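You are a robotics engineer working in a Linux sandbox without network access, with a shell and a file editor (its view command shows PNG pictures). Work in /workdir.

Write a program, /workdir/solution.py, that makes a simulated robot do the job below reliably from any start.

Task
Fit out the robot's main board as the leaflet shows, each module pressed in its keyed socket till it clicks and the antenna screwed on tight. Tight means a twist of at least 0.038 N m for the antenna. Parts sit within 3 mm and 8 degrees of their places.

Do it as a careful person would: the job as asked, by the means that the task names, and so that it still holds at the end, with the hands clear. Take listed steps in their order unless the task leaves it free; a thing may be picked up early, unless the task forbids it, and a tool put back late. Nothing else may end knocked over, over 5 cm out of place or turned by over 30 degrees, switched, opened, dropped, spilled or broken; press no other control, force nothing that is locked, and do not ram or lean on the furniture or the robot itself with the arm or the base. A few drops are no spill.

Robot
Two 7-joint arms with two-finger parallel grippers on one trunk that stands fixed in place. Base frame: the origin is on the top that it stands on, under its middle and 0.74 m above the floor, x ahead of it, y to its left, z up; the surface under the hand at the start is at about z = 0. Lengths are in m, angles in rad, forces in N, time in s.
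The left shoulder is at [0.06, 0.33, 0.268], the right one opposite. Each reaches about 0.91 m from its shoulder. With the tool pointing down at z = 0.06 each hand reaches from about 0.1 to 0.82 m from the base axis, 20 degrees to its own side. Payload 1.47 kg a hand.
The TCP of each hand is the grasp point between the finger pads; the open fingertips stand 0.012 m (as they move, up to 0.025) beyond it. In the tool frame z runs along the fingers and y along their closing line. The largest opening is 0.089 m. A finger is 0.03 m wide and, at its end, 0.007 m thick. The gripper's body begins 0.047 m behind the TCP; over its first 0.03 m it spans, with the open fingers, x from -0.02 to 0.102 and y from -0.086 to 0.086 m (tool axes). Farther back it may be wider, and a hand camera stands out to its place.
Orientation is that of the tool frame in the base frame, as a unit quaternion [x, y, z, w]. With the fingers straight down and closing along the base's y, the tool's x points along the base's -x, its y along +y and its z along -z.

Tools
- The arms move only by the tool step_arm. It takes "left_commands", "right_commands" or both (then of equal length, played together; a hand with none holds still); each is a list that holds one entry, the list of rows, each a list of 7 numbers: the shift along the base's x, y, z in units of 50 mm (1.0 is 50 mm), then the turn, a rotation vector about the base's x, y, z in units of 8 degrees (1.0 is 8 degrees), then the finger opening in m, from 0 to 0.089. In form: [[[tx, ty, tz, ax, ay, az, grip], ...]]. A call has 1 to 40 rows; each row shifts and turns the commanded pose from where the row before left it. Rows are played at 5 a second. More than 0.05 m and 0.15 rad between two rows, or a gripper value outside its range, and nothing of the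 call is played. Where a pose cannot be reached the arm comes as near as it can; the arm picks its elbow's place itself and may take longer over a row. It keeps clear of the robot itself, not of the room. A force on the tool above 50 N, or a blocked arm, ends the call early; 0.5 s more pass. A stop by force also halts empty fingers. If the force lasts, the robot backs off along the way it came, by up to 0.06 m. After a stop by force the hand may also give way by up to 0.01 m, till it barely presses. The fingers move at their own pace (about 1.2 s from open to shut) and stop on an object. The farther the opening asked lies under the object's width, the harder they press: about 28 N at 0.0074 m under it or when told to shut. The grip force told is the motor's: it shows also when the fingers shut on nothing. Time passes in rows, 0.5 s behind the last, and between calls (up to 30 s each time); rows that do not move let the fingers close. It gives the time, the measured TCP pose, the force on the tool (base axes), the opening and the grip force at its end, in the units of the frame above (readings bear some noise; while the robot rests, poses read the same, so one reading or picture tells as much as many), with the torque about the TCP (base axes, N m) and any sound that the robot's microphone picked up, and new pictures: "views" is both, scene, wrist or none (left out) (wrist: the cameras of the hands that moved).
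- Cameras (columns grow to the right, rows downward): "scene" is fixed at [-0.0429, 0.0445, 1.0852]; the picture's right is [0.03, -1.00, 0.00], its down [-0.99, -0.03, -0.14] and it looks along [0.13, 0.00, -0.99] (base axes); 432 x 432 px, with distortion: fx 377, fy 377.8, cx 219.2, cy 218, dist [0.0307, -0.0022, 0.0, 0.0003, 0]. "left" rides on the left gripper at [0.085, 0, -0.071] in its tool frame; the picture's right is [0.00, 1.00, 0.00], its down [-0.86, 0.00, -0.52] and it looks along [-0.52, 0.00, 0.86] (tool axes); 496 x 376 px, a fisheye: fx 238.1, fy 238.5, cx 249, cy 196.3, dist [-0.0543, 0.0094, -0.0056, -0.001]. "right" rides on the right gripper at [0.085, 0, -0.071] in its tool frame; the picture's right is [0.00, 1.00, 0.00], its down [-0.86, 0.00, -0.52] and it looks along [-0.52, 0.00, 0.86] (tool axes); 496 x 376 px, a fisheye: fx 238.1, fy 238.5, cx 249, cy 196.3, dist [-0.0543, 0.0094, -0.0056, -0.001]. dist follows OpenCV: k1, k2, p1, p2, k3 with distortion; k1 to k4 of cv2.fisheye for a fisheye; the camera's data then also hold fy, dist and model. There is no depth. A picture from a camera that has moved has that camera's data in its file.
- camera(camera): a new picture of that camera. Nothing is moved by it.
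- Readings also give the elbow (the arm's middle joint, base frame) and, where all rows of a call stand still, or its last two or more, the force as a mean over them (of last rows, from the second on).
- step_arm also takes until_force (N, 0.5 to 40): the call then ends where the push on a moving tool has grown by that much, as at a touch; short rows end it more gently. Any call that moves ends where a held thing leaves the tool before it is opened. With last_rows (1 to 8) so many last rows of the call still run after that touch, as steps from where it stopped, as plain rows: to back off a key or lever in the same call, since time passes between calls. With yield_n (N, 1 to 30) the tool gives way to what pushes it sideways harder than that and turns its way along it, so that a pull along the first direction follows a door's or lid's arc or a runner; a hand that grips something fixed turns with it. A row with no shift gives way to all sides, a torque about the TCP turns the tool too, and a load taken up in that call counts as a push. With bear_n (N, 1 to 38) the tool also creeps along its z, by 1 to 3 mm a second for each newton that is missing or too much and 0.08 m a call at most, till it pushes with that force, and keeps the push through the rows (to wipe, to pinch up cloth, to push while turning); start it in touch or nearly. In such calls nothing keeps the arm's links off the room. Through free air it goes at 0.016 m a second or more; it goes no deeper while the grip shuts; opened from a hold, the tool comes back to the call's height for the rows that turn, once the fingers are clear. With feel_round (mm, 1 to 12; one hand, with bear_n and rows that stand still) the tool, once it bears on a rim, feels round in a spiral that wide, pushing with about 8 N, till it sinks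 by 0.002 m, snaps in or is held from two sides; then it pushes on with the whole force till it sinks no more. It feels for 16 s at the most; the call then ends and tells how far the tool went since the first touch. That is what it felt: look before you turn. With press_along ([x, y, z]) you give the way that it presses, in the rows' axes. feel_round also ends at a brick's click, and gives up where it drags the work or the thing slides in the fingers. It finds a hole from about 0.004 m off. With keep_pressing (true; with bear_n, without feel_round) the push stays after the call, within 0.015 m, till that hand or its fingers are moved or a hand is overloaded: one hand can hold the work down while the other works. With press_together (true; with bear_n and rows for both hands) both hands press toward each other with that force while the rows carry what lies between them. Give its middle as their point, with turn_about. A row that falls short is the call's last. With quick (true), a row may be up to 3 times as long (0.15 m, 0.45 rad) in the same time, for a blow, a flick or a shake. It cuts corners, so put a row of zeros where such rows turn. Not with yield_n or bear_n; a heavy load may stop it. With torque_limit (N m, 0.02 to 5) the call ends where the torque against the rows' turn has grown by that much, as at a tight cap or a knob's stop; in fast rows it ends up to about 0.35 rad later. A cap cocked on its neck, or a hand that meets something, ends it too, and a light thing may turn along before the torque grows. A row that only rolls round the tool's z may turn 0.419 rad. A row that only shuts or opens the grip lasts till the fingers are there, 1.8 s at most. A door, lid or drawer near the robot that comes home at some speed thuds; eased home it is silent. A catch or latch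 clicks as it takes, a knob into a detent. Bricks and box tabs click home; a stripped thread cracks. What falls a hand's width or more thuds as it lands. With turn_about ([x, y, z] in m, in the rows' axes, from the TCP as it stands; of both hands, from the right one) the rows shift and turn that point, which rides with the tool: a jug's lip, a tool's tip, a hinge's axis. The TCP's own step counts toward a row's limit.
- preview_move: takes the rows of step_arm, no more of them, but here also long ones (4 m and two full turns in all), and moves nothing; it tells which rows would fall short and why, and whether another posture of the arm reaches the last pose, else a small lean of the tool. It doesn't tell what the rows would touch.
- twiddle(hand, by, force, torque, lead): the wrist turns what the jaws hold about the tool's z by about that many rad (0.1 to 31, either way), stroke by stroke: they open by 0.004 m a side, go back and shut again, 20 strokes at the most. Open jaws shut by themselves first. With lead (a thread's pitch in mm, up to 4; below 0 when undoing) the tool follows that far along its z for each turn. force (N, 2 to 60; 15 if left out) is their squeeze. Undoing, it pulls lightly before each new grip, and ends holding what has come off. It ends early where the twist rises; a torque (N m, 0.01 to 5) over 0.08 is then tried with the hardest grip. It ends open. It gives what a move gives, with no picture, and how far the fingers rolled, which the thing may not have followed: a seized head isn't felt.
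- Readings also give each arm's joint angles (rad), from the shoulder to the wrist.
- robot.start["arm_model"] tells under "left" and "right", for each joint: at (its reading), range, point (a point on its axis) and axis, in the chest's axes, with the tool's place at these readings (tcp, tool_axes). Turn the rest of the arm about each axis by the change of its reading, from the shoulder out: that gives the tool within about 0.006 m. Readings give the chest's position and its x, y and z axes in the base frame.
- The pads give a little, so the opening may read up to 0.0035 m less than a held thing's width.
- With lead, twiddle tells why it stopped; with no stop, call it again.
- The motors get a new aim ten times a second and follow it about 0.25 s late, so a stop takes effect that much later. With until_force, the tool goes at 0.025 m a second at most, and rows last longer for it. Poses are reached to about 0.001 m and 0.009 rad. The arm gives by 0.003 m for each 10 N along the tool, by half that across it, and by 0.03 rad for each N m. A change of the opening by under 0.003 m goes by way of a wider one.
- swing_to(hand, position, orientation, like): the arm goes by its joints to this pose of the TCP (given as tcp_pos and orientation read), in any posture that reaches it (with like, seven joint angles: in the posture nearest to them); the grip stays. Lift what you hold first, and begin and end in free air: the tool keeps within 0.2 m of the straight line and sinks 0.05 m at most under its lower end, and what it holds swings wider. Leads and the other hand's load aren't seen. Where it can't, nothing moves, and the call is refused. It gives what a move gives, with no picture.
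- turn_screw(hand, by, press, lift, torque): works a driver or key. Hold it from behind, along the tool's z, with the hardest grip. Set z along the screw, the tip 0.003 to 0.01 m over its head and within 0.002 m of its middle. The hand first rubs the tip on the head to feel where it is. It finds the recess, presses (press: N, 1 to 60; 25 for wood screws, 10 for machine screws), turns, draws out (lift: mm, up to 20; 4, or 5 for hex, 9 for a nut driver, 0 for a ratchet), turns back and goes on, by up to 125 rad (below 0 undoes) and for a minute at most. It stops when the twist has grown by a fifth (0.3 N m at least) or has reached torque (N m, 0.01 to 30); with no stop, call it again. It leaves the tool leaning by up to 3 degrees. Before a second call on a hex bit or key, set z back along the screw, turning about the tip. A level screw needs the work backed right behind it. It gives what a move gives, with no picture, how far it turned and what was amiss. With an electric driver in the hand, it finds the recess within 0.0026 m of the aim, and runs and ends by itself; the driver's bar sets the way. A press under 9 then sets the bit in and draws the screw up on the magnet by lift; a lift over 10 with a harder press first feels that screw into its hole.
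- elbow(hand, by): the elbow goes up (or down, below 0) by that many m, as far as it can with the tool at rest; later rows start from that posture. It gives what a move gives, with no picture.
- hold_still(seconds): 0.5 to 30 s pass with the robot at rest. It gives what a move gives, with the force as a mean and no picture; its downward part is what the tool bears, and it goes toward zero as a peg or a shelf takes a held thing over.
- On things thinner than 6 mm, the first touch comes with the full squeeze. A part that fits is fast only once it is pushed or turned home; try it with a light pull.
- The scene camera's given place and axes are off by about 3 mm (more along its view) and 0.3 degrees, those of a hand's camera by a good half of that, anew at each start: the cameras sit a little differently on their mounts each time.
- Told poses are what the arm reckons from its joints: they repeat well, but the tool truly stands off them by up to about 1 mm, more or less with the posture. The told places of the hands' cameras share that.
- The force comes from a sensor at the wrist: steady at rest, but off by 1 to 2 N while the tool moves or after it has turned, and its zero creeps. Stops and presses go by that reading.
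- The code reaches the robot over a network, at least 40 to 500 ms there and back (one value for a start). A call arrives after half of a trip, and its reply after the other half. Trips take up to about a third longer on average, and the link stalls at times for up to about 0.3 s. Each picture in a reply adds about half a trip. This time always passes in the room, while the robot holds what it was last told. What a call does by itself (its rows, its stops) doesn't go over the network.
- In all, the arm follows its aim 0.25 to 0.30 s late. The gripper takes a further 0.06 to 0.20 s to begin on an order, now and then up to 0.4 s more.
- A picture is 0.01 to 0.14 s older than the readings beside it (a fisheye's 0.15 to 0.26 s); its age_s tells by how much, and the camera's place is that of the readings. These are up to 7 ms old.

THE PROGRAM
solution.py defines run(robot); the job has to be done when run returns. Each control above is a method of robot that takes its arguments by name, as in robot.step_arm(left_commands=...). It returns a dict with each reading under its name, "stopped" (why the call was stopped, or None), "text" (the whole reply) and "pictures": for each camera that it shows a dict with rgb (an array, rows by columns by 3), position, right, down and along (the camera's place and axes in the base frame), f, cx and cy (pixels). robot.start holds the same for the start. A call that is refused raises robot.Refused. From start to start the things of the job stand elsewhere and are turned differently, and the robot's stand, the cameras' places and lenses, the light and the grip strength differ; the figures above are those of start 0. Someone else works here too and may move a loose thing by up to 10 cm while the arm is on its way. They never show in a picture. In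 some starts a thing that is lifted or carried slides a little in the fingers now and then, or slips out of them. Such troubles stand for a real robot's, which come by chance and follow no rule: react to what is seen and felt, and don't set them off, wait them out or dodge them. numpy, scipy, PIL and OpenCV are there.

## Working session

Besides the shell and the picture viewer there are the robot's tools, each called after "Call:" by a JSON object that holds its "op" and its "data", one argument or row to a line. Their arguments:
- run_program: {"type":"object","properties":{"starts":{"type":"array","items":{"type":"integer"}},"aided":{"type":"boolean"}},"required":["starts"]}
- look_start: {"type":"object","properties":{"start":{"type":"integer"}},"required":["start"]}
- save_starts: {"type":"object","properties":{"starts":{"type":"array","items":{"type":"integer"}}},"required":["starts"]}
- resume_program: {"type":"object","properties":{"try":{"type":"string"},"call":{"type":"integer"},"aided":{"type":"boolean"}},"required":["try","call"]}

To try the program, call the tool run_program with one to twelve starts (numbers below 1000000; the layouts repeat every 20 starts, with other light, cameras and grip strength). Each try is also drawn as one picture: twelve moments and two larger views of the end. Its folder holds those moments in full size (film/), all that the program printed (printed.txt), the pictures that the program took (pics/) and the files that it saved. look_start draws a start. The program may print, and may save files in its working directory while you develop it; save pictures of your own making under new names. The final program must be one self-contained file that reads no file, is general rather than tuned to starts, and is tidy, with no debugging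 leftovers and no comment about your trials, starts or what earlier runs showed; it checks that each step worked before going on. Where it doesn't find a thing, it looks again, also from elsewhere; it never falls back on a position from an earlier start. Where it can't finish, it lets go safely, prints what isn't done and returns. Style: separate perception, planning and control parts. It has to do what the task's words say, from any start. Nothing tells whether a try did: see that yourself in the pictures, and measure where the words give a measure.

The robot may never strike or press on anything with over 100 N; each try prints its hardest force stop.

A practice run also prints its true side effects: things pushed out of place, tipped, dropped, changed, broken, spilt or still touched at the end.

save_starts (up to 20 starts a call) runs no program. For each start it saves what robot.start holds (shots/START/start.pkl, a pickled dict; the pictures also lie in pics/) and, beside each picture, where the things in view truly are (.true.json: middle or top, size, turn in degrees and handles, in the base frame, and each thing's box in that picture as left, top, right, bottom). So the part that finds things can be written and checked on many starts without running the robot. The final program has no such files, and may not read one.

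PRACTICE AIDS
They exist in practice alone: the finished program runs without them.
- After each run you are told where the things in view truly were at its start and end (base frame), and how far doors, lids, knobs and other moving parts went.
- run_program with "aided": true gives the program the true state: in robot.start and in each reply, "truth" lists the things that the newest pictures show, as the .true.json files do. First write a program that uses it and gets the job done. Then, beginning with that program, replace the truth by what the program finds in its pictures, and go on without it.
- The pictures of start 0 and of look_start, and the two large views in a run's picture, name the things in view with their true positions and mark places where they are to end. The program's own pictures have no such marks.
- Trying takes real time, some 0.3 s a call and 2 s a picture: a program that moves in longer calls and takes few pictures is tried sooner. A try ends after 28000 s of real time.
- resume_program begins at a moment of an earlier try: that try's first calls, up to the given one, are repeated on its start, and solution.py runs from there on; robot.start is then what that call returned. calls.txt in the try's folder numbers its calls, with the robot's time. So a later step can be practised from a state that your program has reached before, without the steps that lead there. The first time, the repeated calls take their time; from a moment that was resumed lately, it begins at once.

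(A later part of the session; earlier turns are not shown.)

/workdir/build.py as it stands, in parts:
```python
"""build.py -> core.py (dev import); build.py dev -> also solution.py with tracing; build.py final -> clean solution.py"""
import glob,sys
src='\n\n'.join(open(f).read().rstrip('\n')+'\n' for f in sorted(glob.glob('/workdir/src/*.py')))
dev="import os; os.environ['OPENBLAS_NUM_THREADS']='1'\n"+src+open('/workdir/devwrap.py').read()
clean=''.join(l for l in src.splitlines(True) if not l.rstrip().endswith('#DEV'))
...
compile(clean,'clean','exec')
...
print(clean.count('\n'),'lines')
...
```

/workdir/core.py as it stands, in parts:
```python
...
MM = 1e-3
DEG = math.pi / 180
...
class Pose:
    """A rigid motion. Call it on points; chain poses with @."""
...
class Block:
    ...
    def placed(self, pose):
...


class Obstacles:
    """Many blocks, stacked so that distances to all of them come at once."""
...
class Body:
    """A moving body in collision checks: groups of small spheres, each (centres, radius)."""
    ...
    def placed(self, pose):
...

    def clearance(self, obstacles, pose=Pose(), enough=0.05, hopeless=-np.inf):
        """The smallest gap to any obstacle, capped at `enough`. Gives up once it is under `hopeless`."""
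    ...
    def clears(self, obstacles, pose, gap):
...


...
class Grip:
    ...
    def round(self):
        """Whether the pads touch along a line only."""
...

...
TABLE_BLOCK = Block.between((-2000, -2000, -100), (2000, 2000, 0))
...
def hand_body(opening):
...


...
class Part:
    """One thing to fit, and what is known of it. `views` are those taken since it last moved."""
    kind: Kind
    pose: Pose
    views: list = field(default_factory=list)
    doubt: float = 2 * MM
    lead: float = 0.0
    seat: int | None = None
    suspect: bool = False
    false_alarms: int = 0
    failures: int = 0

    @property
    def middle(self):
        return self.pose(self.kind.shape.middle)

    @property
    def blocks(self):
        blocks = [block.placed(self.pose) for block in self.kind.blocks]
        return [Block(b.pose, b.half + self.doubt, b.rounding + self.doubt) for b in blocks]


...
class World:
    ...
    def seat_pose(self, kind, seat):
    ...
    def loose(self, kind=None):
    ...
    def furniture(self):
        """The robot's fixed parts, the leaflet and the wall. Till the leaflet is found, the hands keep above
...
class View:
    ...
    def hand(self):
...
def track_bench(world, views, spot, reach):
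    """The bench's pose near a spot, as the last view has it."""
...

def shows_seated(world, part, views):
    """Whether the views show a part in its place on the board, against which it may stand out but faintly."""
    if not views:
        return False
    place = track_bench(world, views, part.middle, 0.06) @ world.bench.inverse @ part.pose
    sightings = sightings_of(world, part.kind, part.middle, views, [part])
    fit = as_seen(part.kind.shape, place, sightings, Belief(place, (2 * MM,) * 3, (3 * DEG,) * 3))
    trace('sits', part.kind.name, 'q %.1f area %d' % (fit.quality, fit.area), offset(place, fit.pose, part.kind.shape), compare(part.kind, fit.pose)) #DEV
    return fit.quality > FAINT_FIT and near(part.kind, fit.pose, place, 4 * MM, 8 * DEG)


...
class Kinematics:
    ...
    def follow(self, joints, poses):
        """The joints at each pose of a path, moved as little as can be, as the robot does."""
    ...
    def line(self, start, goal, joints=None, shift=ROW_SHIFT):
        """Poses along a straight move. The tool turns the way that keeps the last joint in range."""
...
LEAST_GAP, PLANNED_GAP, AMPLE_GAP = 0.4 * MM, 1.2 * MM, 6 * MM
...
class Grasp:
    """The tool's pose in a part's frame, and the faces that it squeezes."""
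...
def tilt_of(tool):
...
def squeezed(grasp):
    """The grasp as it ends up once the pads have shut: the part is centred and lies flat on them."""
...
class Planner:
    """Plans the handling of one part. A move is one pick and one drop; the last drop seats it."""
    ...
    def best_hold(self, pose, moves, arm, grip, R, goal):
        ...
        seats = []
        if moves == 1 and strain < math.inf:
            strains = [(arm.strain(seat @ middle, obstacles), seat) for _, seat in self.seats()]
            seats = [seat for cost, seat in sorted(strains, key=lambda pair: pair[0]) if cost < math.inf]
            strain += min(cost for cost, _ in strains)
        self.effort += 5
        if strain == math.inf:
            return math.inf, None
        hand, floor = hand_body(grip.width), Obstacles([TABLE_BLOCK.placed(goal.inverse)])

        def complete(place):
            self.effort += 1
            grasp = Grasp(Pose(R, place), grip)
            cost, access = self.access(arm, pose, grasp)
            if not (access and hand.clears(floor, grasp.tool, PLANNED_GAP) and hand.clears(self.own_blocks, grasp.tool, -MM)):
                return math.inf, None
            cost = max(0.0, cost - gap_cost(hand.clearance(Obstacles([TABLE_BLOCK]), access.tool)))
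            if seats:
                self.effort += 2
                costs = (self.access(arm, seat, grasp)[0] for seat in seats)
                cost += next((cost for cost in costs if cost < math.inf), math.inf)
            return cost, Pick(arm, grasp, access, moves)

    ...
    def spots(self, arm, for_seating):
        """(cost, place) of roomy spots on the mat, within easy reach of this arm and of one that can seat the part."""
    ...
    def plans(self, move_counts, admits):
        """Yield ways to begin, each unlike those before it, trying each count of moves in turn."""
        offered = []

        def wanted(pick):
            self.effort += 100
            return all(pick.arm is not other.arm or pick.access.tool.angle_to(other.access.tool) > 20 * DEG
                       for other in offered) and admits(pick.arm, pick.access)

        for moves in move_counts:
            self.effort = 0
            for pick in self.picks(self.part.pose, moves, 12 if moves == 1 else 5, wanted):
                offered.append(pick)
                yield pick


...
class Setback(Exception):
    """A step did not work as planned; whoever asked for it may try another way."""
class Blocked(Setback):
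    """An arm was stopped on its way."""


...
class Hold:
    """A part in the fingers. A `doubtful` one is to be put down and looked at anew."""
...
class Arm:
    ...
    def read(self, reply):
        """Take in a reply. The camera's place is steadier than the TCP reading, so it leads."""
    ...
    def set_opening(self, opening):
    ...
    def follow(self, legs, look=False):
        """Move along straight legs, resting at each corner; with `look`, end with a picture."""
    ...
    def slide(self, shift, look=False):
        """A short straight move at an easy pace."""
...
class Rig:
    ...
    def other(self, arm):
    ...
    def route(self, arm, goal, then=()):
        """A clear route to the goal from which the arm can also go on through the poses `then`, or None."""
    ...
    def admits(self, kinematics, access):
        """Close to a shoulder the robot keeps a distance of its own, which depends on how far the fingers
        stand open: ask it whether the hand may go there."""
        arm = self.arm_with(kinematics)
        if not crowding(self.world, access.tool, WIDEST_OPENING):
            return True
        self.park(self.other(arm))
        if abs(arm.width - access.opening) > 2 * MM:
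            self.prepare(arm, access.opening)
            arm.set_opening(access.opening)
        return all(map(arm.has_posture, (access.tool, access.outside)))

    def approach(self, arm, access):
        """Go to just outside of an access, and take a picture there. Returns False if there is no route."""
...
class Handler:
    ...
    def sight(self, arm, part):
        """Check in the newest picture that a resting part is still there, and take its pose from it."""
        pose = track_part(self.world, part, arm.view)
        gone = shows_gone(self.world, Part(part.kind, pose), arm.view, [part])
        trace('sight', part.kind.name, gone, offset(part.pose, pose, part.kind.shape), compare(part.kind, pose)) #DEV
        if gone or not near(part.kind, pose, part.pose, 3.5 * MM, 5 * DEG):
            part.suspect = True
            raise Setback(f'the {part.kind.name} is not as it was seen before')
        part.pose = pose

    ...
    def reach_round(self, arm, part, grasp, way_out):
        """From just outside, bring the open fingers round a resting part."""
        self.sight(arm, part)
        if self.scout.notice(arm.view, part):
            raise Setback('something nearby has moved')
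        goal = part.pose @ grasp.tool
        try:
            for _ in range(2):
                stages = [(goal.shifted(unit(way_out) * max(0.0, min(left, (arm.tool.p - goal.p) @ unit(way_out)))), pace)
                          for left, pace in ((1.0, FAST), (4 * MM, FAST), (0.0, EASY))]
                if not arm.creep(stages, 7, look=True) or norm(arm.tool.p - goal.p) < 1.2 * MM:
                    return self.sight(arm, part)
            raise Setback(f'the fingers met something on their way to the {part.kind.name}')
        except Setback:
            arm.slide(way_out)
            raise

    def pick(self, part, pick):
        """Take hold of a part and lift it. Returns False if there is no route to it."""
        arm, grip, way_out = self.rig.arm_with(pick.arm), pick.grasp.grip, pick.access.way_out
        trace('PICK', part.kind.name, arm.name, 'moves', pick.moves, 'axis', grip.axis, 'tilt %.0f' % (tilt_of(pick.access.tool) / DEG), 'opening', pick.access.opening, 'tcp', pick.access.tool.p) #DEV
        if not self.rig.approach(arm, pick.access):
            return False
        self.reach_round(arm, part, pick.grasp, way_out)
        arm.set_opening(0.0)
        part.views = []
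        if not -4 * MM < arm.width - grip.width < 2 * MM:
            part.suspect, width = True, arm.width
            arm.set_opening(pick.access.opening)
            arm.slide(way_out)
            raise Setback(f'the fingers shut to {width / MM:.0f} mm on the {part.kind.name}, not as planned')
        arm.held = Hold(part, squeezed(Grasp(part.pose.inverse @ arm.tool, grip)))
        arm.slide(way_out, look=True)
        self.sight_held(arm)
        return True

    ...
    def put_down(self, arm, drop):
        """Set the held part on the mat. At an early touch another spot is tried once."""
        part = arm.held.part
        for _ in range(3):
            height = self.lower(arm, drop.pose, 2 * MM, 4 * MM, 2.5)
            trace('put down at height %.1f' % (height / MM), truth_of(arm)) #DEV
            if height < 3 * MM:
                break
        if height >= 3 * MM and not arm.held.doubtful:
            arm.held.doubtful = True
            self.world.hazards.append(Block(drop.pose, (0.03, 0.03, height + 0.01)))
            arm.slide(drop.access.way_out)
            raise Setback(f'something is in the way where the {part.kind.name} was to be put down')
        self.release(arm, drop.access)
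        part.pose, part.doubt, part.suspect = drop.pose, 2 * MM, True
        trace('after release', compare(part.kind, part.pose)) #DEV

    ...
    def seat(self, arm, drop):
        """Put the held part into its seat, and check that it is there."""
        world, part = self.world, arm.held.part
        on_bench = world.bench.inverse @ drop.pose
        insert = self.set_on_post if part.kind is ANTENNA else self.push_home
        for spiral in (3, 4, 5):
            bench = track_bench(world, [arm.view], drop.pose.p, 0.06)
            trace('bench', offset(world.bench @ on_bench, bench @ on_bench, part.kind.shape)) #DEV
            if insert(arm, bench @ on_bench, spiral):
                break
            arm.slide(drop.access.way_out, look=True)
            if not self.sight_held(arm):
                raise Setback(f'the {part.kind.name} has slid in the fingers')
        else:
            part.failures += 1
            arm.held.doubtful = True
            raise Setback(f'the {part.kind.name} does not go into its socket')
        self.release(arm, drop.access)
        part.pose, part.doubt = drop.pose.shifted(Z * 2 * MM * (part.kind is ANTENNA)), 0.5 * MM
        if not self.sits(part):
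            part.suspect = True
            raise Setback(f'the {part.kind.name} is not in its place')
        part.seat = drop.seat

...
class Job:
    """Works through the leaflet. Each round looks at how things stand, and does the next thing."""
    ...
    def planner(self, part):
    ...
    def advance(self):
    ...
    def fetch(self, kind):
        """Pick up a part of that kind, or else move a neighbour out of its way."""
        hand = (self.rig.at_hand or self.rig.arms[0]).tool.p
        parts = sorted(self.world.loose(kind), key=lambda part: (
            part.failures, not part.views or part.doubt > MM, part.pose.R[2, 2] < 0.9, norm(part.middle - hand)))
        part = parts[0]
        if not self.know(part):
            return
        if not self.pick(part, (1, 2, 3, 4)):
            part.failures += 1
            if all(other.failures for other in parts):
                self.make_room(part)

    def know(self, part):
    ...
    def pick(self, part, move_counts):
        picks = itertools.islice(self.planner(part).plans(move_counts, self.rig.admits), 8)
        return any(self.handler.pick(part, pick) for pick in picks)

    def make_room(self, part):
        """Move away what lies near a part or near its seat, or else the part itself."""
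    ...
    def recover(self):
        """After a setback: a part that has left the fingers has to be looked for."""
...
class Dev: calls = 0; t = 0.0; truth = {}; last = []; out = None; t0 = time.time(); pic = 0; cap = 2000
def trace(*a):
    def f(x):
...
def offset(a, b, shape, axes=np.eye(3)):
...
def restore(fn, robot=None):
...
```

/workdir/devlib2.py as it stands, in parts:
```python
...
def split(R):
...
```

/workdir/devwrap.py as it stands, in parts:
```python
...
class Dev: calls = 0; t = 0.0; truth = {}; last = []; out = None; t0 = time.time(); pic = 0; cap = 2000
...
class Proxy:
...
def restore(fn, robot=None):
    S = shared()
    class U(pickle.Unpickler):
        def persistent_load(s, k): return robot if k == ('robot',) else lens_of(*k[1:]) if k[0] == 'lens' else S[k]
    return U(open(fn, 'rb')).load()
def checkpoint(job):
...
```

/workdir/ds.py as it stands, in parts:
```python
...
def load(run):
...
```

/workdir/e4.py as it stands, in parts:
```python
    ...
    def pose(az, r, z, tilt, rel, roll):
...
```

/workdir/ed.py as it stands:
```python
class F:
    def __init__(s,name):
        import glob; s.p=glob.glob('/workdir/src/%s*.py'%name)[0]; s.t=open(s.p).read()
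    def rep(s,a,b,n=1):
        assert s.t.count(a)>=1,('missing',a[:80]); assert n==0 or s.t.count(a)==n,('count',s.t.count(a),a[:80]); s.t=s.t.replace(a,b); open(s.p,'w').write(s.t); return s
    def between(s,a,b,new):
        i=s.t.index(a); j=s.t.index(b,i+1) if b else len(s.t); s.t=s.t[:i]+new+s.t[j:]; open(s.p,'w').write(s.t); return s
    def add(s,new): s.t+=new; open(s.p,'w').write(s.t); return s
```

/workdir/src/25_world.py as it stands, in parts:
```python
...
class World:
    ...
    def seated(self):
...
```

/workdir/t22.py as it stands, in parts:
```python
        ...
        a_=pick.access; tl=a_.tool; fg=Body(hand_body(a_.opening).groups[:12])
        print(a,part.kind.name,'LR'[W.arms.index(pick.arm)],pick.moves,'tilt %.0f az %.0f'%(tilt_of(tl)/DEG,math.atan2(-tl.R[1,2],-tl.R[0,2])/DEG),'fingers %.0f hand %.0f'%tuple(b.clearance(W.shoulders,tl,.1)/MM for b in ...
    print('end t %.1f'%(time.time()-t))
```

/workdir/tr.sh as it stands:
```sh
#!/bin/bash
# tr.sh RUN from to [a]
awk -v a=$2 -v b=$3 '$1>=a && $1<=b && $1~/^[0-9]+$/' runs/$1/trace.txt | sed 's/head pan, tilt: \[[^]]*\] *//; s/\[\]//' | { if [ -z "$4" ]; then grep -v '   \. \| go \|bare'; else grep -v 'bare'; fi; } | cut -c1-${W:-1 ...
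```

```bash
cd /workdir; python3 - <<'E'
from ed import F
F('55').rep('''        hand, floor = hand_body(grip.width), Obstacles([TABLE_BLOCK.placed(goal.inverse)])
''','''        hand, ajar = hand_body(grip.width), hand_body(grip.width + 5 * MM)
        floor = Obstacles([TABLE_BLOCK.placed(goal.inverse)])
''').rep('''            cost, access = self.access(arm, pose, grasp)
            if not (access and hand.clears(floor, grasp.tool, PLANNED_GAP) and hand.clears(self.own_blocks, grasp.tool, -MM)):
                return math.inf, None
''','''            if not (ajar.clears(self.own_blocks, grasp.tool, 1.4 * MM) and hand.clears(floor, grasp.tool, PLANNED_GAP)):
                return math.inf, None
            cost, access = self.access(arm, pose, grasp)
            if not access:
                return math.inf, None
''').rep('''        """Yield ways to begin, each unlike those before it, trying each count of moves in turn."""
        offered = []
''','''        """Yield ways to begin, each unlike those before it and those that missed, for each count of moves in turn."""
        offered = list(self.part.misses)
''')
F('25').rep('''    """One thing to fit, and what is known of it. `views` are those taken since it last moved."""''','''    """One thing to fit, and what is known of it. `views` and `misses` are from since it was last picked up."""''').rep('''    doubt: float = 2 * MM
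''','''    misses: list = field(default_factory=list)
    doubt: float = 2 * MM
''')
F('36').rep('''def shows_seated(world, part, views):''','''def track_place(world, pose, views):
    """A pose on the board, as the last view has it."""
    return track_bench(world, views, pose.p + 0.01 * Z, 0.06) @ world.bench.inverse @ pose


def shows_seated(world, part, views):''').rep('''    place = track_bench(world, views, part.middle, 0.06) @ world.bench.inverse @ part.pose
''','''    place = track_place(world, part.pose, views)
''')
F('80').rep('''        """Check in the newest picture that a resting part is still there, and take its pose from it."""
''','''        """Check in the newest picture that a loose part is still there, and take its pose from it.
        A seated part goes with the board."""
        if part.seat is not None:
            part.pose = track_place(self.world, self.world.seat_pose(part.kind, part.seat), [arm.view])
            return
''').rep('''        except Setback:
            arm.slide(way_out)
            raise
''','''        except Setback:
            arm.slide(way_out)
            raise
''').rep('''        self.reach_round(arm, part, pick.grasp, way_out)
        arm.set_opening(0.0)
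''','''        part.misses.append(pick)
        self.reach_round(arm, part, pick.grasp, way_out)
        arm.set_opening(0.0)
''').rep('''        arm.held = Hold(part, squeezed(Grasp(part.pose.inverse @ arm.tool, grip)))
''','''        arm.held, part.misses = Hold(part, squeezed(Grasp(part.pose.inverse @ arm.tool, grip))), []
''').rep('''        world, part = self.world, arm.held.part
        on_bench = world.bench.inverse @ drop.pose
''','''        part = arm.held.part
''').rep('''            bench = track_bench(world, [arm.view], drop.pose.p, 0.06)
            trace('bench', offset(world.bench @ on_bench, bench @ on_bench, part.kind.shape)) #DEV
            if insert(arm, bench @ on_bench, spiral):
''','''            if insert(arm, track_place(self.world, drop.pose, [arm.view]), spiral):
''').rep('''        arm.set_opening(access.opening)
        arm.slide(access.way_out, look=True)
        antenna.pose''','''        arm.set_opening(access.opening)
        arm.follow([arm.kinematics.line(arm.tool, Pose(access.tool.R, arm.tool.p), arm.joints)])
        arm.slide(access.way_out, look=True)
        antenna.pose''')
F('90').rep('''        if not self.pick(part, (1, 2, 3, 4)):
            part.failures += 1
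            if all(other.failures for other in parts):
                self.make_room(part)
''','''        if not self.pick(part, (1, 2, 3, 4)):
            part.failures, part.misses = part.failures + 1, []
            if all(other.failures for other in parts):
                self.make_room(part)
''')
E
python3 build.py; cat > t23.py <<'E'
from core import *
import sys,glob
for a in sys.argv[1:]:
    r,n=a.split(':'); f=[f for f in sorted(glob.glob('runs/%s/ck_*'%r)) if int(f[-8:-4])<=int(n)][-1]
    job,_,T=restore(f); W=job.world; part=W.loose(job.step)[0]
    for k in W.arms: k.barred=[]
    for p in W.parts: p.misses=[]
    def adm(k,a): return hand_body(a.opening).clearance(W.shoulders,a.tool)>0.005
    t=time.time()
    for pick in itertools.islice(Planner(W,part).plans((1,2,3,4),adm),5):
        a_=pick.access; tl=a_.tool; g=pick.grasp
        fg=Body(hand_body(a_.opening).groups[:12])
        print(f[5:],part.kind.name,'LR'[W.arms.index(pick.arm)],pick.moves,'axis',g.grip.axis,'tilt %.0f az %.0f'%(tilt_of(tl)/DEG,math.atan2(-tl.R[1,2],-tl.R[0,2])/DEG),tl.p,a_.opening,'berth %.0f'%(fg.clearance(W.shoulders,tl,.1)/MM),'t %.1f'%(time.time()-t))
    print('end t %.1f'%(time.time()-t))
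E
python3 t23.py 038_start33:185 038_start33:240;  W=165 ./tr.sh 038_start33 409 470 | grep -v 'ROUND\|held firm' | head -14
```

```text
2766 lines
038_start33/ck_0165.pkl capacitor R 3 axis 0 tilt 37 az -6 [ 0.1606 -0.364   0.0352] 0.0366 berth 24 t 4.3
038_start33/ck_0165.pkl capacitor L 3 axis 0 tilt 35 az 16 [ 0.1592 -0.3576  0.0354] 0.0366 berth 23 t 4.9
038_start33/ck_0165.pkl capacitor R 3 axis 0 tilt 35 az -28 [ 0.1579 -0.3699  0.0354] 0.0316 berth 23 t 5.4
038_start33/ck_0165.pkl capacitor R 3 axis 0 tilt 44 az 9 [ 0.1625 -0.358   0.0354] 0.0366 berth 25 t 6.0
end t 6.4
038_start33/ck_0237.pkl capacitor R 3 axis 0 tilt 37 az -7 [ 0.1597 -0.362   0.0348] 0.0366 berth 23 t 3.4
038_start33/ck_0237.pkl capacitor L 3 axis 0 tilt 35 az 15 [ 0.1584 -0.3556  0.035 ] 0.027600000000000003 berth 22 t 4.1
038_start33/ck_0237.pkl capacitor R 3 axis 0 tilt 44 az 9 [ 0.1617 -0.3561  0.035 ] 0.0316 berth 24 t 5.1
038_start33/ck_0237.pkl capacitor R 3 axis 0 tilt 35 az -28 [ 0.157  -0.3679  0.035 ] 0.027600000000000003 berth 22 t 5.8
end t 6.2
 409  695.2 SETBACK the fingers shut to 32 mm on the capacitor, not as planned
 435  725.4 examine capacitor q -5.2 lead -23957 [True True] at 0.141 -0.366 0.011 tilt 91 TRUE-EST(2.2 0.1 2.3 tilt 93 yaw -130.7)
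 448  730.9 examine capacitor q -4.8 lead -17132 [True True] at 0.143 -0.368 0.014 tilt 95 TRUE-EST(0.1 1.8 -1.2 tilt 93 yaw 168.5)
 455  749.3    spot [ 0.268 -0.492] 4.48 
 455  749.3    spot [ 0.248 -0.496] 4.47 [('cap', 7930, 4.7)]
 459  763.9 examine capacitor q 4.4 lead 7589 [False False] at 0.258 -0.498 0.011 tilt 91 TRUE-EST(0.1 0.2 1.0 tilt 91 yaw 0.4)
 459  763.9 PICK capacitor right moves 2 axis 0 tilt 31 opening 0.0366 tcp [ 0.2574 -0.5102  0.0311]
 461  770.9 sight capacitor False (mm 0.3 0.4 0.8 deg -0.0 0.0 0.1) at 0.258 -0.498 0.012 tilt 91 TRUE-EST(-0.3 -0.2 0.2 tilt 91 yaw 0.3)
 462  774.0 sight capacitor False (mm -0.4 -0.1 0.2 deg -0.0 -0.0 0.0) at 0.258 -0.498 0.012 tilt 91 TRUE-EST(0.1 -0.1 0.0 tilt 91 yaw 0.3)
 464  777.4 sight_held capacitor q 3.1 at 0.258 -0.498 0.041 tilt 91 TRUE-EST(0.4 -0.3 0.0 tilt 91 yaw -1.2)
 464  777.4 DROP capacitor seat None tilt 60 part tilt 0 [ 0.46 -0.5  -0.  ]
 466  783.8 sight_held capacitor q 4.0 at 0.461 -0.499 0.069 tilt 1 TRUE-EST(-0.6 -1.5 -0.3 tilt 1 yaw 0.1)
 467  788.0 put down at height 0.2 F [-0.1, 0.0, 0.6] T [-0.01, -0.02, -0.03]
 469  791.1 after release at 0.460 -0.500 0.023 tilt 0 TRUE-EST(-2.0 -1.0 0.0 tilt 0 yaw 0.0)
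```

```bash
cd /workdir; python3 - <<'E'
from ed import F
F('80').rep('''        part.misses.append(pick)
        self.reach_round''','''        self.reach_round''').rep('''raise Setback(f'the fingers met something''','''raise Blocked(f'the fingers met something''').rep('''raise Setback(f'the fingers shut to''','''raise Blocked(f'the fingers shut to''')
F('70').rep('''    """An arm was stopped on its way."""''','''    """An arm or its fingers were stopped on their way."""''')
F('90').rep('''        picks = itertools.islice(self.planner(part).plans(move_counts, self.rig.admits), 8)
        return any(self.handler.pick(part, pick) for pick in picks)
''','''        """Try the best ways to pick a part up. Returns whether one had a route."""
        for pick in itertools.islice(self.planner(part).plans(move_counts, self.rig.admits), 8):
            try:
                if self.handler.pick(part, pick):
                    return True
            except Blocked:
                part.misses.append(pick)
                raise
        return False
''')
s=open('devwrap.py').read()
s=s.replace("""    return U(open(fn, 'rb')).load()""","""    out = U(open(fn, 'rb')).load()
    for w in [getattr(out[0], 'world', out[0])]:
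        for p in getattr(w, 'parts', []): p.__dict__.setdefault('misses', [])
        for k in getattr(w, 'arms', []): k.__dict__.setdefault('barred', [])
    return out""")
open('devwrap.py','w').write(s)
E
cat > e5.py <<'E'
def plain_run(robot):
    job = Job(robot); n = len(job.world.seated())
    adv = job.advance
    Dev.cap = Dev.t + 400 if False else Dev.cap
    try:
        for _ in range(25):
            trace('ROUND')
            try: job.advance()
            except Setback as s: trace('SETBACK', s); print(s); job.recover()
            if len(job.world.seated()) > n: break
    finally: pass
E
python3 build.py; python3 build.py exp e5.py 038_start33/ck_0165.pkl; cat resume.txt; sed -n 163,166p runs/038_start33/calls.txt | cut -c1-100; wc -l runs/038_start33/calls.txt; tail -1 runs/038_start33/trace.txt | cut -c1-60; cat build.py
```

```text
2772 lines
2772 lines
/workdir/runs/038_start33/ck_0165.pkl163 399.6 s step_arm
164 401.0 s step_arm
165 402.6 s step_arm
166 403.0 s preview_move
636 runs/038_start33/calls.txt
 637 1281.7    . swing_to r   [ 237.2 -713.1  330.2] w 0.025
"""build.py -> core.py (dev import); build.py dev -> also solution.py with tracing; build.py final -> clean solution.py"""
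import glob,sys
src='\n\n'.join(open(f).read().rstrip('\n')+'\n' for f in sorted(glob.glob('/workdir/src/*.py')))
dev="import os; os.environ['OPENBLAS_NUM_THREADS']='1'\n"+src+open('/workdir/devwrap.py').read()
clean=''.join(l for l in src.splitlines(True) if not l.rstrip().endswith('#DEV'))
open('/workdir/core.py','w').write(dev); open('/workdir/clean.py','w').write(clean)
compile(clean,'clean','exec')
if 'dev' in sys.argv: open('/workdir/solution.py','w').write(dev)
if 'final' in sys.argv: open('/workdir/solution.py','w').write(clean)
print(clean.count('\n'),'lines')
if 'exp' in sys.argv:
    open('/workdir/solution.py','w').write(dev+open(sys.argv[2]).read()); open('/workdir/resume.txt','w').write('/workdir/runs/'+sys.argv[3])
if 'resume' in sys.argv:
    open('/workdir/solution.py','w').write(dev); open('/workdir/resume.txt','w').write('/workdir/runs/'+sys.argv[2])
```

```bash
cd /workdir; grep '^ 165' runs/038_start33/trace.txt | cut -c1-80 | head -2
```

```text
 165  402.6    . step_arm r 5  [343.8 -75.  105.7] w 0.0368 PIC 
 165  402.6 sits capacitor q 3.2 area 2309 (mm -0.4 0.4 0.3 deg 0.1 0.6 -0.2) at
```

Call:
{"op": "resume_program", "data": {
  "try": "038_start33",
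  "call": 165,
  "aided": true
}}

```text
start 33: the program ran to its end; ended at 534 s after 96 calls; force stops 0; side effects: none; picture: runs/039_start33/film.png
truly, at the start (base frame, m): gyro module middle [0.404, 0.054, 0.008], turned -106.0 degrees; processor board middle [0.476, -0.359, 0.013], turned 2.0 degrees; fuse middle [0.074, 0.11, 0.014], turned -1.0 degrees; fuse middle [0.408, 0.22, 0.014], turned 26.0 degrees; relay middle [0.097, -0.422, 0.014], turned 65.0 degrees; capacitor middle [0.28, -0.459, 0.023], turned -31.0 degrees; capacitor middle [0.153, -0.361, 0.012], turned 81.0 degrees; driver card middle [0.148, 0.136, 0.021], turned -44.0 degrees; driver card middle [0.42, 0.001, 0.021], turned 3.0 degrees; driver card middle [0.403, -0.076, 0.021], turned 44.0 degrees; driver card middle [0.313, 0.025, 0.008], turned 90.0 degrees; radio module middle [0.408, -0.305, 0.013], turned 163.0 degrees; antenna middle [0.252, -0.399, 0.038], turned -90.0 degrees; leaflet middle [0.574, -0.069, 0.133], turned -100.0 degrees
truly, at the end (base frame, m): processor board middle [0.284, -0.1, 0.04], turned -90.0 degrees; fuse middle [0.22, -0.1, 0.04], turned 90.0 degrees; relay middle [0.222, -0.136, 0.041], turned -89.0 degrees; capacitor middle [0.344, -0.076, 0.05], turned -89.0 degrees; capacitor middle [0.344, -0.124, 0.05], turned -88.0 degrees; driver card middle [0.148, 0.136, 0.021], turned -44.0 degrees; driver card middle [0.42, 0.001, 0.021], turned 3.0 degrees; driver card middle [0.403, -0.076, 0.021], turned 44.0 degrees; driver card middle [0.313, 0.025, 0.008], turned 90.0 degrees; radio module middle [0.408, -0.305, 0.013], turned 163.0 degrees; antenna middle [0.252, -0.399, 0.038], turned -90.0 degrees; leaflet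 middle [0.574, -0.069, 0.133], turned -100.0 degrees
The capacitor is in its place.
sim 534 real 499 cpu 16 calls 261
```

```bash
cd /workdir; grep '^ 239' runs/036_start14/trace.txt | cut -c1-80 | head -2; sed -n 236,240p runs/036_start14/calls.txt | cut -c1-100; grep -c REFUSED runs/036_start14/trace.txt; python3 build.py exp e5.py 036_start14/ck_0239.pkl
```

```text
 239  557.4    . step_arm l 12  [259.  647.5  59.5] w 0.0248 PIC 
 239  557.4 go left [0.2592 0.6479 0.0591] legs [10] twist 0.26
236 553.7 s step_arm
237 554.2 s preview_move
238 557.4 s step_arm
239 559.1 s preview_move
240 563.7 s step_arm
1
2772 lines
```

Call:
{"op": "resume_program", "data": {
  "try": "036_start14",
  "call": 238,
  "aided": true
}}

```text
start 14: the program ran to its end; ended at 999 s after 132 calls; force stops 0; side effects: none; picture: runs/040_start14/film.png
truly, at the start (base frame, m): gyro module middle [0.195, 0.366, 0.008], turned -176.0 degrees; processor board middle [0.132, -0.223, 0.013], turned -95.0 degrees; fuse middle [0.234, 0.477, 0.005], turned 51.0 degrees; fuse middle [0.205, 0.255, 0.014], turned 3.0 degrees; relay middle [0.314, 0.022, 0.013], turned -172.0 degrees; capacitor middle [0.217, -0.005, 0.012], turned 76.0 degrees; capacitor middle [0.211, -0.154, 0.012], turned 83.0 degrees; driver card middle [0.437, 0.43, 0.006], turned 128.0 degrees; driver card middle [0.267, 0.268, 0.021], turned 105.0 degrees; driver card middle [0.462, 0.274, 0.021], turned 175.0 degrees; driver card middle [0.195, 0.496, 0.021], turned -39.0 degrees; radio module middle [0.452, 0.054, 0.013], turned 113.0 degrees; antenna middle [0.302, -0.149, 0.038], turned -90.0 degrees; leaflet middle [0.628, 0.099, 0.133], turned -104.0 degrees
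truly, at the end (base frame, m): processor board middle [0.334, 0.15, 0.04], turned -90.0 degrees; fuse middle [0.27, 0.15, 0.041], turned 89.0 degrees; fuse middle [0.58, -0.319, 0.014], turned 30.0 degrees; relay middle [0.113, 0.197, 0.009], turned 97.0 degrees; capacitor middle [0.217, -0.005, 0.012], turned 76.0 degrees; capacitor middle [0.211, -0.154, 0.012], turned 83.0 degrees; driver card middle [0.437, 0.43, 0.006], turned 128.0 degrees; driver card middle [0.3, 0.58, 0.021], turned 30.0 degrees; driver card middle [0.462, 0.274, 0.021], turned 175.0 degrees; driver card middle [0.195, 0.496, 0.021], turned -39.0 degrees; radio module middle [0.452, 0.054, 0.013], turned 113.0 degrees; antenna middle [0.302, -0.149, 0.038], turned -90.0 degrees; leaflet middle [0.628, 0.099, 0.133], turned -104.0 degrees
the fuse has slipped out of the fingers
the fuse has slipped out of the fingers
the fuse has slipped out of the fingers
something is in the way where the fuse was to be put down
sim 999 real 1054 cpu 225 calls 371
```

```bash
cd /workdir; W=170 ./tr.sh 040_start14 0 999 | grep -v 'ROUND\|held firm\| spot ' | head -70; grep -n 'relay' runs/036_start14/trace.txt | grep -v ROUND | cut -c1-170 | tail -12; python3 - <<'E'
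from core import *
import glob
job,_,T=restore('runs/036_start14/ck_0239.pkl')
print([(np.round(t['centre'],3).tolist(),t['tilt']) for t in T.values() if t['name']=='relay'])
E
```

```text
 243  577.9 examine fuse q 4.7 lead 3257 [False False] at 0.206 0.269 0.004 tilt 90 TRUE-EST(-0.6 -0.8 -0.2 tilt 90 yaw 0.0)
 243  577.9 PICK fuse right moves 2 axis 2 tilt 30 opening 0.042 tcp [0.2184 0.2679 0.0303]
 250  595.2 sight fuse False (mm 0.0 -0.8 -0.3 deg 0.0 -0.0 -0.3) at 0.206 0.268 0.004 tilt 90 TRUE-EST(-0.6 0.0 0.1 tilt 90 yaw 0.3)
 251  598.4 sight fuse False (mm -0.1 -0.3 -0.2 deg 0.0 -0.0 -0.2) at 0.206 0.268 0.004 tilt 90 TRUE-EST(-0.5 0.3 0.3 tilt 90 yaw 0.5)
 253  602.1 sight_held fuse q 2.7 at 0.206 0.268 0.024 tilt 90 TRUE-EST(-0.5 0.7 0.4 tilt 90 yaw 1.4)
 253  602.1 DROP fuse seat None tilt 60 part tilt 90 [ 0.5341 -0.3     0.0145]
 255  605.5 SETBACK the fuse has slipped out of the fingers
 265  627.7 examine fuse q 5.3 lead 3668 [False False] at 0.212 0.305 0.003 tilt 90 TRUE-EST(0.1 0.3 1.0 tilt 90 yaw -179.9)
 265  627.7 PICK fuse right moves 4 axis 2 tilt 15 opening 0.042 tcp [0.2066 0.3057 0.0292]
 267  638.8 sight fuse False (mm 0.2 -1.1 0.0 deg 0.0 -0.0 0.1) at 0.212 0.304 0.003 tilt 90 TRUE-EST(-0.1 1.3 1.0 tilt 90 yaw -180.0)
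 268  641.9 sight fuse False (mm -0.4 0.3 -0.0 deg 0.0 -0.0 -0.0) at 0.212 0.304 0.003 tilt 90 TRUE-EST(0.3 1.0 1.0 tilt 90 yaw -180.0)
 270  645.6 sight_held fuse q 4.0 at 0.212 0.303 0.023 tilt 90 TRUE-EST(0.4 1.5 1.2 tilt 90 yaw 180.0)
 270  645.6 DROP fuse seat None tilt 15 part tilt 90 [ 0.407  -0.2678  0.004 ]
 272  651.4 SETBACK the fuse has slipped out of the fingers
 282  668.1 examine fuse q 5.2 lead 4959 [False False] at 0.368 -0.214 0.004 tilt 90 TRUE-EST(0.0 0.9 -0.1 tilt 90 yaw 179.6)
 282  668.1 PICK fuse right moves 2 axis 2 tilt 40 opening 0.033 tcp [ 0.3838 -0.209   0.03  ]
 284  675.5 sight fuse False (mm -0.0 -0.2 -0.4 deg -0.0 -0.0 0.1) at 0.368 -0.214 0.004 tilt 90 TRUE-EST(0.1 1.1 0.2 tilt 90 yaw 179.6)
 285  678.6 sight fuse False (mm 0.0 -0.0 0.0 deg 0.0 0.0 0.0) at 0.368 -0.214 0.004 tilt 90 TRUE-EST(0.0 1.1 0.2 tilt 90 yaw 179.6)
 287  682.2 sight_held fuse q 3.4 at 0.367 -0.214 0.024 tilt 90 TRUE-EST(0.5 0.8 0.0 tilt 89 yaw 179.5)
 287  682.2 DROP fuse seat None tilt 50 part tilt 90 [ 0.5322 -0.307   0.0145]
 289  688.0 SETBACK the fuse has slipped out of the fingers
 299  707.5 examine fuse q 3.8 lead 3676 [False False] at 0.469 -0.270 0.013 tilt 180 TRUE-EST(0.4 0.2 0.9 tilt 180 yaw 138.2)
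 299  707.5 PICK fuse right moves 2 axis 1 tilt 45 opening 0.022 tcp [ 0.4878 -0.2795  0.0314]
 301  714.9 sight fuse False (mm -0.2 -0.1 -0.0 deg -0.0 0.0 -0.3) at 0.468 -0.270 0.013 tilt 180 TRUE-EST(0.6 0.3 0.9 tilt 180 yaw 139.6)
 302  718.3 sight fuse False (mm 0.1 0.1 -0.0 deg 0.0 0.0 -0.1) at 0.468 -0.270 0.013 tilt 180 TRUE-EST(0.5 0.2 0.9 tilt 180 yaw 141.1)
 304  722.2 sight_held fuse q -0.6 at 0.468 -0.270 0.045 tilt 180 TRUE-EST(0.9 0.4 0.3 tilt 180 yaw 155.7)
 304  722.2 DROP fuse seat None tilt 45 part tilt 90 [ 0.46   -0.314   0.0145]
 306  728.4 sight_held fuse q 3.1 at 0.460 -0.299 0.044 tilt 90 TRUE-EST(0.7 0.1 -3.0 tilt 91 yaw -8.0)
 307  731.0 put down at height 3.5 F [0.0, -0.4, 0.6] T [0.02, 0.0, -0.01]
 308  732.7 put down at height 3.4 F [-0.5, 0.4, 0.8] T [-0.03, -0.02, -0.03]
 309  734.5 put down at height 3.1 F [0.3, -0.2, 0.3] T [0.05, 0.01, 0.02]
 310  736.1 SETBACK something is in the way where the fuse was to be put down
 310  736.1 DROP fuse seat None tilt 45 part tilt 180 [ 0.58   -0.32    0.0281]
 312  747.0 sight_held fuse q 1.1 at 0.581 -0.321 0.047 tilt 180 TRUE-EST(2.3 2.7 0.9 tilt 179 yaw 140.0)
 313  751.4 put down at height -0.5 F [0.2, 0.4, 0.4] T [-0.03, 0.01, -0.01]
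 315  754.8 after release at 0.580 -0.320 0.014 tilt 180 TRUE-EST(3.0 2.0 33.9 tilt 179 yaw 60.0)
 319  762.4 examine fuse q 4.5 lead 3787 [False False] at 0.582 -0.317 0.013 tilt 180 TRUE-EST(1.0 -0.6 34.6 tilt 179 yaw -75.0)
 319  762.4 PICK fuse right moves 0 axis 1 tilt 0 opening 0.022 tcp [ 0.582  -0.3174  0.0323]
 321  797.2 sight fuse False (mm 0.2 -0.1 -0.0 deg -0.0 0.0 0.0) at 0.582 -0.317 0.013 tilt 180 TRUE-EST(0.8 -0.5 34.6 tilt 179 yaw -44.0)
 322  800.4 sight fuse False (mm 0.1 -0.1 -0.0 deg -0.0 0.0 0.1) at 0.582 -0.318 0.013 tilt 180 TRUE-EST(0.7 -0.5 34.6 tilt 179 yaw -21.9)
 324  804.3 sight_held fuse q 3.3 at 0.582 -0.318 0.041 tilt 179 TRUE-EST(0.8 0.8 0.8 tilt 180 yaw 77.5)
 324  804.3 DROP fuse seat None tilt 0 part tilt 180 [ 0.58   -0.32    0.0281]
 326  810.0 sight_held fuse q 3.6 at 0.580 -0.320 0.042 tilt 180 TRUE-EST(1.0 0.1 0.4 tilt 180 yaw -70.2)
 327  814.5 put down at height -0.9 F [-0.7, 0.0, 0.6] T [0.0, -0.08, 0.01]
 329  817.9 after release at 0.580 -0.320 0.014 tilt 180 TRUE-EST(1.0 1.0 -0.1 tilt 180 yaw 30.0)
 333  823.6 examine fuse q 4.7 lead 3975 [False False] at 0.580 -0.319 0.013 tilt 180 TRUE-EST(0.9 0.2 0.9 tilt 180 yaw -46.0)
 333  823.6 PICK fuse right moves 0 axis 1 tilt 0 opening 0.022 tcp [ 0.5801 -0.3192  0.0321]
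 335  858.6 sight fuse False (mm 0.2 -0.3 -0.0 deg 0.0 -0.0 -0.0) at 0.580 -0.320 0.013 tilt 180 TRUE-EST(0.7 0.5 0.9 tilt 180 yaw -60.0)
 336  861.8 sight fuse False (mm 0.0 0.1 -0.0 deg -0.0 0.0 -0.1) at 0.580 -0.319 0.013 tilt 180 TRUE-EST(0.7 0.5 0.9 tilt 180 yaw 3.4)
 338  865.6 sight_held fuse q 3.6 at 0.580 -0.319 0.041 tilt 180 TRUE-EST(0.6 0.4 0.4 tilt 180 yaw -9.9)
 338  865.6 DROP fuse seat None tilt 0 part tilt 180 [ 0.58   -0.32    0.0281]
 340  871.2 sight_held fuse q 3.6 at 0.579 -0.320 0.042 tilt 180 TRUE-EST(0.6 0.1 1.1 tilt 180 yaw -103.1)
 341  875.4 put down at height -1.0 F [-0.2, -0.2, 0.5] T [0.02, -0.01, 0.0]
 343  878.8 after release at 0.580 -0.320 0.014 tilt 180 TRUE-EST(1.0 1.0 -0.1 tilt 180 yaw 30.0)
 347  884.4 examine fuse q 4.6 lead 4180 [False False] at 0.580 -0.320 0.013 tilt 180 TRUE-EST(1.0 0.7 0.9 tilt 180 yaw -157.1)
 347  884.4 PICK fuse right moves 0 axis 1 tilt 0 opening 0.022 tcp [ 0.58   -0.3197  0.032 ]
 349  919.2 sight fuse False (mm 0.3 -0.7 -0.0 deg -0.0 0.0 0.1) at 0.580 -0.320 0.013 tilt 180 TRUE-EST(0.7 1.4 0.9 tilt 180 yaw -150.0)
 350  922.4 sight fuse False (mm -0.0 0.6 0.0 deg 0.0 -0.0 -0.0) at 0.580 -0.320 0.013 tilt 180 TRUE-EST(0.7 0.8 0.9 tilt 180 yaw -144.3)
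 352  926.3 sight_held fuse q 3.6 at 0.580 -0.320 0.041 tilt 180 TRUE-EST(0.8 0.4 0.4 tilt 180 yaw 143.5)
 352  926.3 DROP fuse seat None tilt 0 part tilt 180 [ 0.58   -0.32    0.0281]
 354  930.6 sight_held fuse q 3.6 at 0.580 -0.320 0.042 tilt 180 TRUE-EST(0.6 0.5 0.4 tilt 180 yaw 155.8)
 355  934.7 put down at height -0.8 F [-0.3, 0.1, 0.6] T [-0.02, -0.04, 0.0]
 357  938.0 after release at 0.580 -0.320 0.014 tilt 180 TRUE-EST(-0.0 1.0 -0.1 tilt 180 yaw 30.0)
 361  943.8 examine fuse q 4.7 lead 4053 [False False] at 0.579 -0.319 0.013 tilt 180 TRUE-EST(0.8 0.3 0.9 tilt 180 yaw 120.0)
 361  943.8 PICK fuse right moves 0 axis 1 tilt 0 opening 0.022 tcp [ 0.5792 -0.3193  0.032 ]
 363  978.8 sight fuse False (mm 0.1 -0.3 -0.0 deg -0.0 0.0 0.0) at 0.579 -0.320 0.013 tilt 180 TRUE-EST(0.7 0.6 0.9 tilt 180 yaw 120.0)
 364  982.0 sight fuse False (mm 0.3 0.1 0.1 deg 0.0 -0.0 -0.0) at 0.580 -0.319 0.013 tilt 180 TRUE-EST(0.5 0.5 0.8 tilt 180 yaw 120.0)
 366  985.8 sight_held fuse q 3.3 at 0.580 -0.320 0.041 tilt 180 TRUE-EST(0.9 1.0 0.7 tilt 180 yaw 136.6)
 366  985.8 DROP fuse seat None tilt 0 part tilt 180 [ 0.58   -0.32    0.0281]
 368  991.4 sight_held fuse q 3.3 at 0.580 -0.320 0.042 tilt 180 TRUE-EST(1.1 1.0 1.2 tilt 180 yaw 124.7)
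99:     relay at 0.314 0.024 0.014 tilt 50 TRUE-EST(0.0 -2.0 -1.0 tilt 70 yaw -19.9) 
212: 115  228.6 examine relay q 5.1 lead 448 [False False] at 0.313 0.024 0.014 tilt 68 TRUE-EST(0.6 -1.7 -0.6 tilt 70 yaw -23.8)
215: 115  228.6 PICK relay right moves 1 axis 0 tilt 58 opening 0.027 tcp [0.2961 0.0087 0.0389]
222: 121  256.3 sight relay False (mm 0.1 -0.9 -0.1 deg 0.1 -0.0 0.2) at 0.314 0.023 0.014 tilt 69 TRUE-EST(0.4 -0.8 -0.5 tilt 70 yaw -24.1)
224: 122  259.4 sight relay False (mm 0.1 -0.5 -0.2 deg 0.1 -0.0 0.2) at 0.314 0.022 0.013 tilt 69 TRUE-EST(0.3 -0.3 -0.3 tilt 70 yaw -24.2)
228: 124  263.1 sight_held relay q 4.8 at 0.302 0.020 0.029 tilt 69 TRUE-EST(0.4 0.3 0.1 tilt 70 yaw -23.9)
230: 124  263.1 DROP relay seat 0 tilt 15 part tilt 0 [0.2712 0.1141 0.0273]
235: 127  280.4 sight_held relay q 4.1 at 0.270 0.114 0.066 tilt 0 TRUE-EST(3.6 0.8 -1.7 tilt 3 yaw -0.1)
242: 131  298.5 sits relay q 5.3 area 1470 (mm 0.5 -0.3 -0.9 deg 0.1 -0.3 -0.4) at 0.271 0.113 0.040 tilt 0 TRUE-EST(0.6 1.1 1.2 tilt 1 yaw -1.7)
[([0.314, 0.022, 0.013], 70), ([0.302, 0.02, 0.029], 70), ([0.274, 0.115, 0.064], 3), ([0.272, 0.114, 0.041], 1)]
```

```bash
cd /workdir; ls runs/040_start14/pics | head -4; python3 - <<'E'
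import json,glob
for f in sorted(glob.glob('runs/040_start14/pics/*.true.json'))[:60]:
    d=json.load(open(f)); d=d if isinstance(d,list) else d.get('things',d)
    r=[t for t in d if 'relay' in str(t.get('name'))]
    if r: print(f,r[0].get('centre',r[0].get('middle'))); break
E
W=170 ./tr.sh 040_start14 250 290 a | grep 'step_arm' | awk '{print $1,$2,$6,$(NF-2),$(NF-1),$NF}' | head -0; grep -A3 'sight fuse' runs/040_start14/trace.txt | grep step_arm | head -12 | cut -c1-130; cat > t24.py <<'E'
from core import *
import sys
W,part,views,fit=restore('runs/040_start14/snap_0319_examine.pkl'); part.pose=fit.pose; part.doubt=.5*MM
P=Planner(W,part); arm=W.arms[1]
print('wall',W.furniture()[-1].pose.p[0]-W.furniture()[-1].half[0], [h.pose.p for h in W.hazards])
print([(round(c,1),p[:2].round(2).tolist()) for c,p in P.spots(arm,True)])
od=P.drops
def drops(arm,grasp,moves,*a,**k):
    e=P.effort; r=next(od(arm,grasp,moves,*a,**k),None)
    print('  '*(4-moves),'drops',moves,'LR'[W.arms.index(arm)],'gtilt %.0f'%(tilt_of(grasp.tool)/DEG),r and r.pose.p,'effort',e,P.effort)
    if r: yield r
P.drops=drops
t=time.time(); print(next(P.plans((2,),lambda k,a:True),None),time.time()-t)
E
python3 t24.py | head -40
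```

```text
281_left.json
281_left.png
283_left.json
283_left.png
 251  598.4    . step_arm r 10 {'until_force': 7} [218.6 267.6  29.8] w 0.0421 PIC 
 252  600.5    . step_arm r 2  [218.6 267.6  29.9] w 0.0275  
 253  602.1    . step_arm r 4  [218.7 267.9  49.7] w 0.0275 PIC 
 268  641.9    . step_arm r 10 {'until_force': 7} [206.7 305.4  29. ] w 0.0421 PIC 
 269  644.0    . step_arm r 2  [206.9 305.4  29.3] w 0.0275  
 270  645.6    . step_arm r 4  [206.8 305.6  49.4] w 0.0275 PIC 
 285  678.6    . step_arm r 10 {'until_force': 7} [ 383.6 -208.    29.6] w 0.0327 PIC 
 286  680.6    . step_arm r 2  [ 383.6 -208.    29.6] w 0.0275  
 287  682.2    . step_arm r 4  [ 383.4 -208.1   49.4] w 0.0275 PIC 
 302  718.3    . step_arm r 12 {'until_force': 7} [ 487.7 -279.3   31.8] w 0.0219 PIC 
 303  720.4    . step_arm r 2  [ 487.7 -279.4   31.8] w 0.0084  
 304  722.2    . step_arm r 5  [ 487.5 -279.4   63.3] w 0.0084 PIC 
wall 0.7894259345798009 [array([ 0.46  , -0.314 ,  0.0145])]
[(2.7, [0.58, -0.32]), (3.2, [0.36, -0.26]), (3.3, [0.58, -0.26]), (3.4, [0.34, -0.32]), (3.7, [0.44, -0.24]), (3.7, [0.52, -0.24]), (3.8, [0.52, -0.36]), (3.9, [0.64, -0.32])]
     drops 2 R gtilt 135 None effort 131 306
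     drops 2 R gtilt 135 None effort 417 592
     drops 2 R gtilt 130 None effort 807 987
     drops 2 R gtilt 140 None effort 1098 1273
     drops 2 R gtilt 140 None effort 1403 1583
None 1.2262132167816162
```

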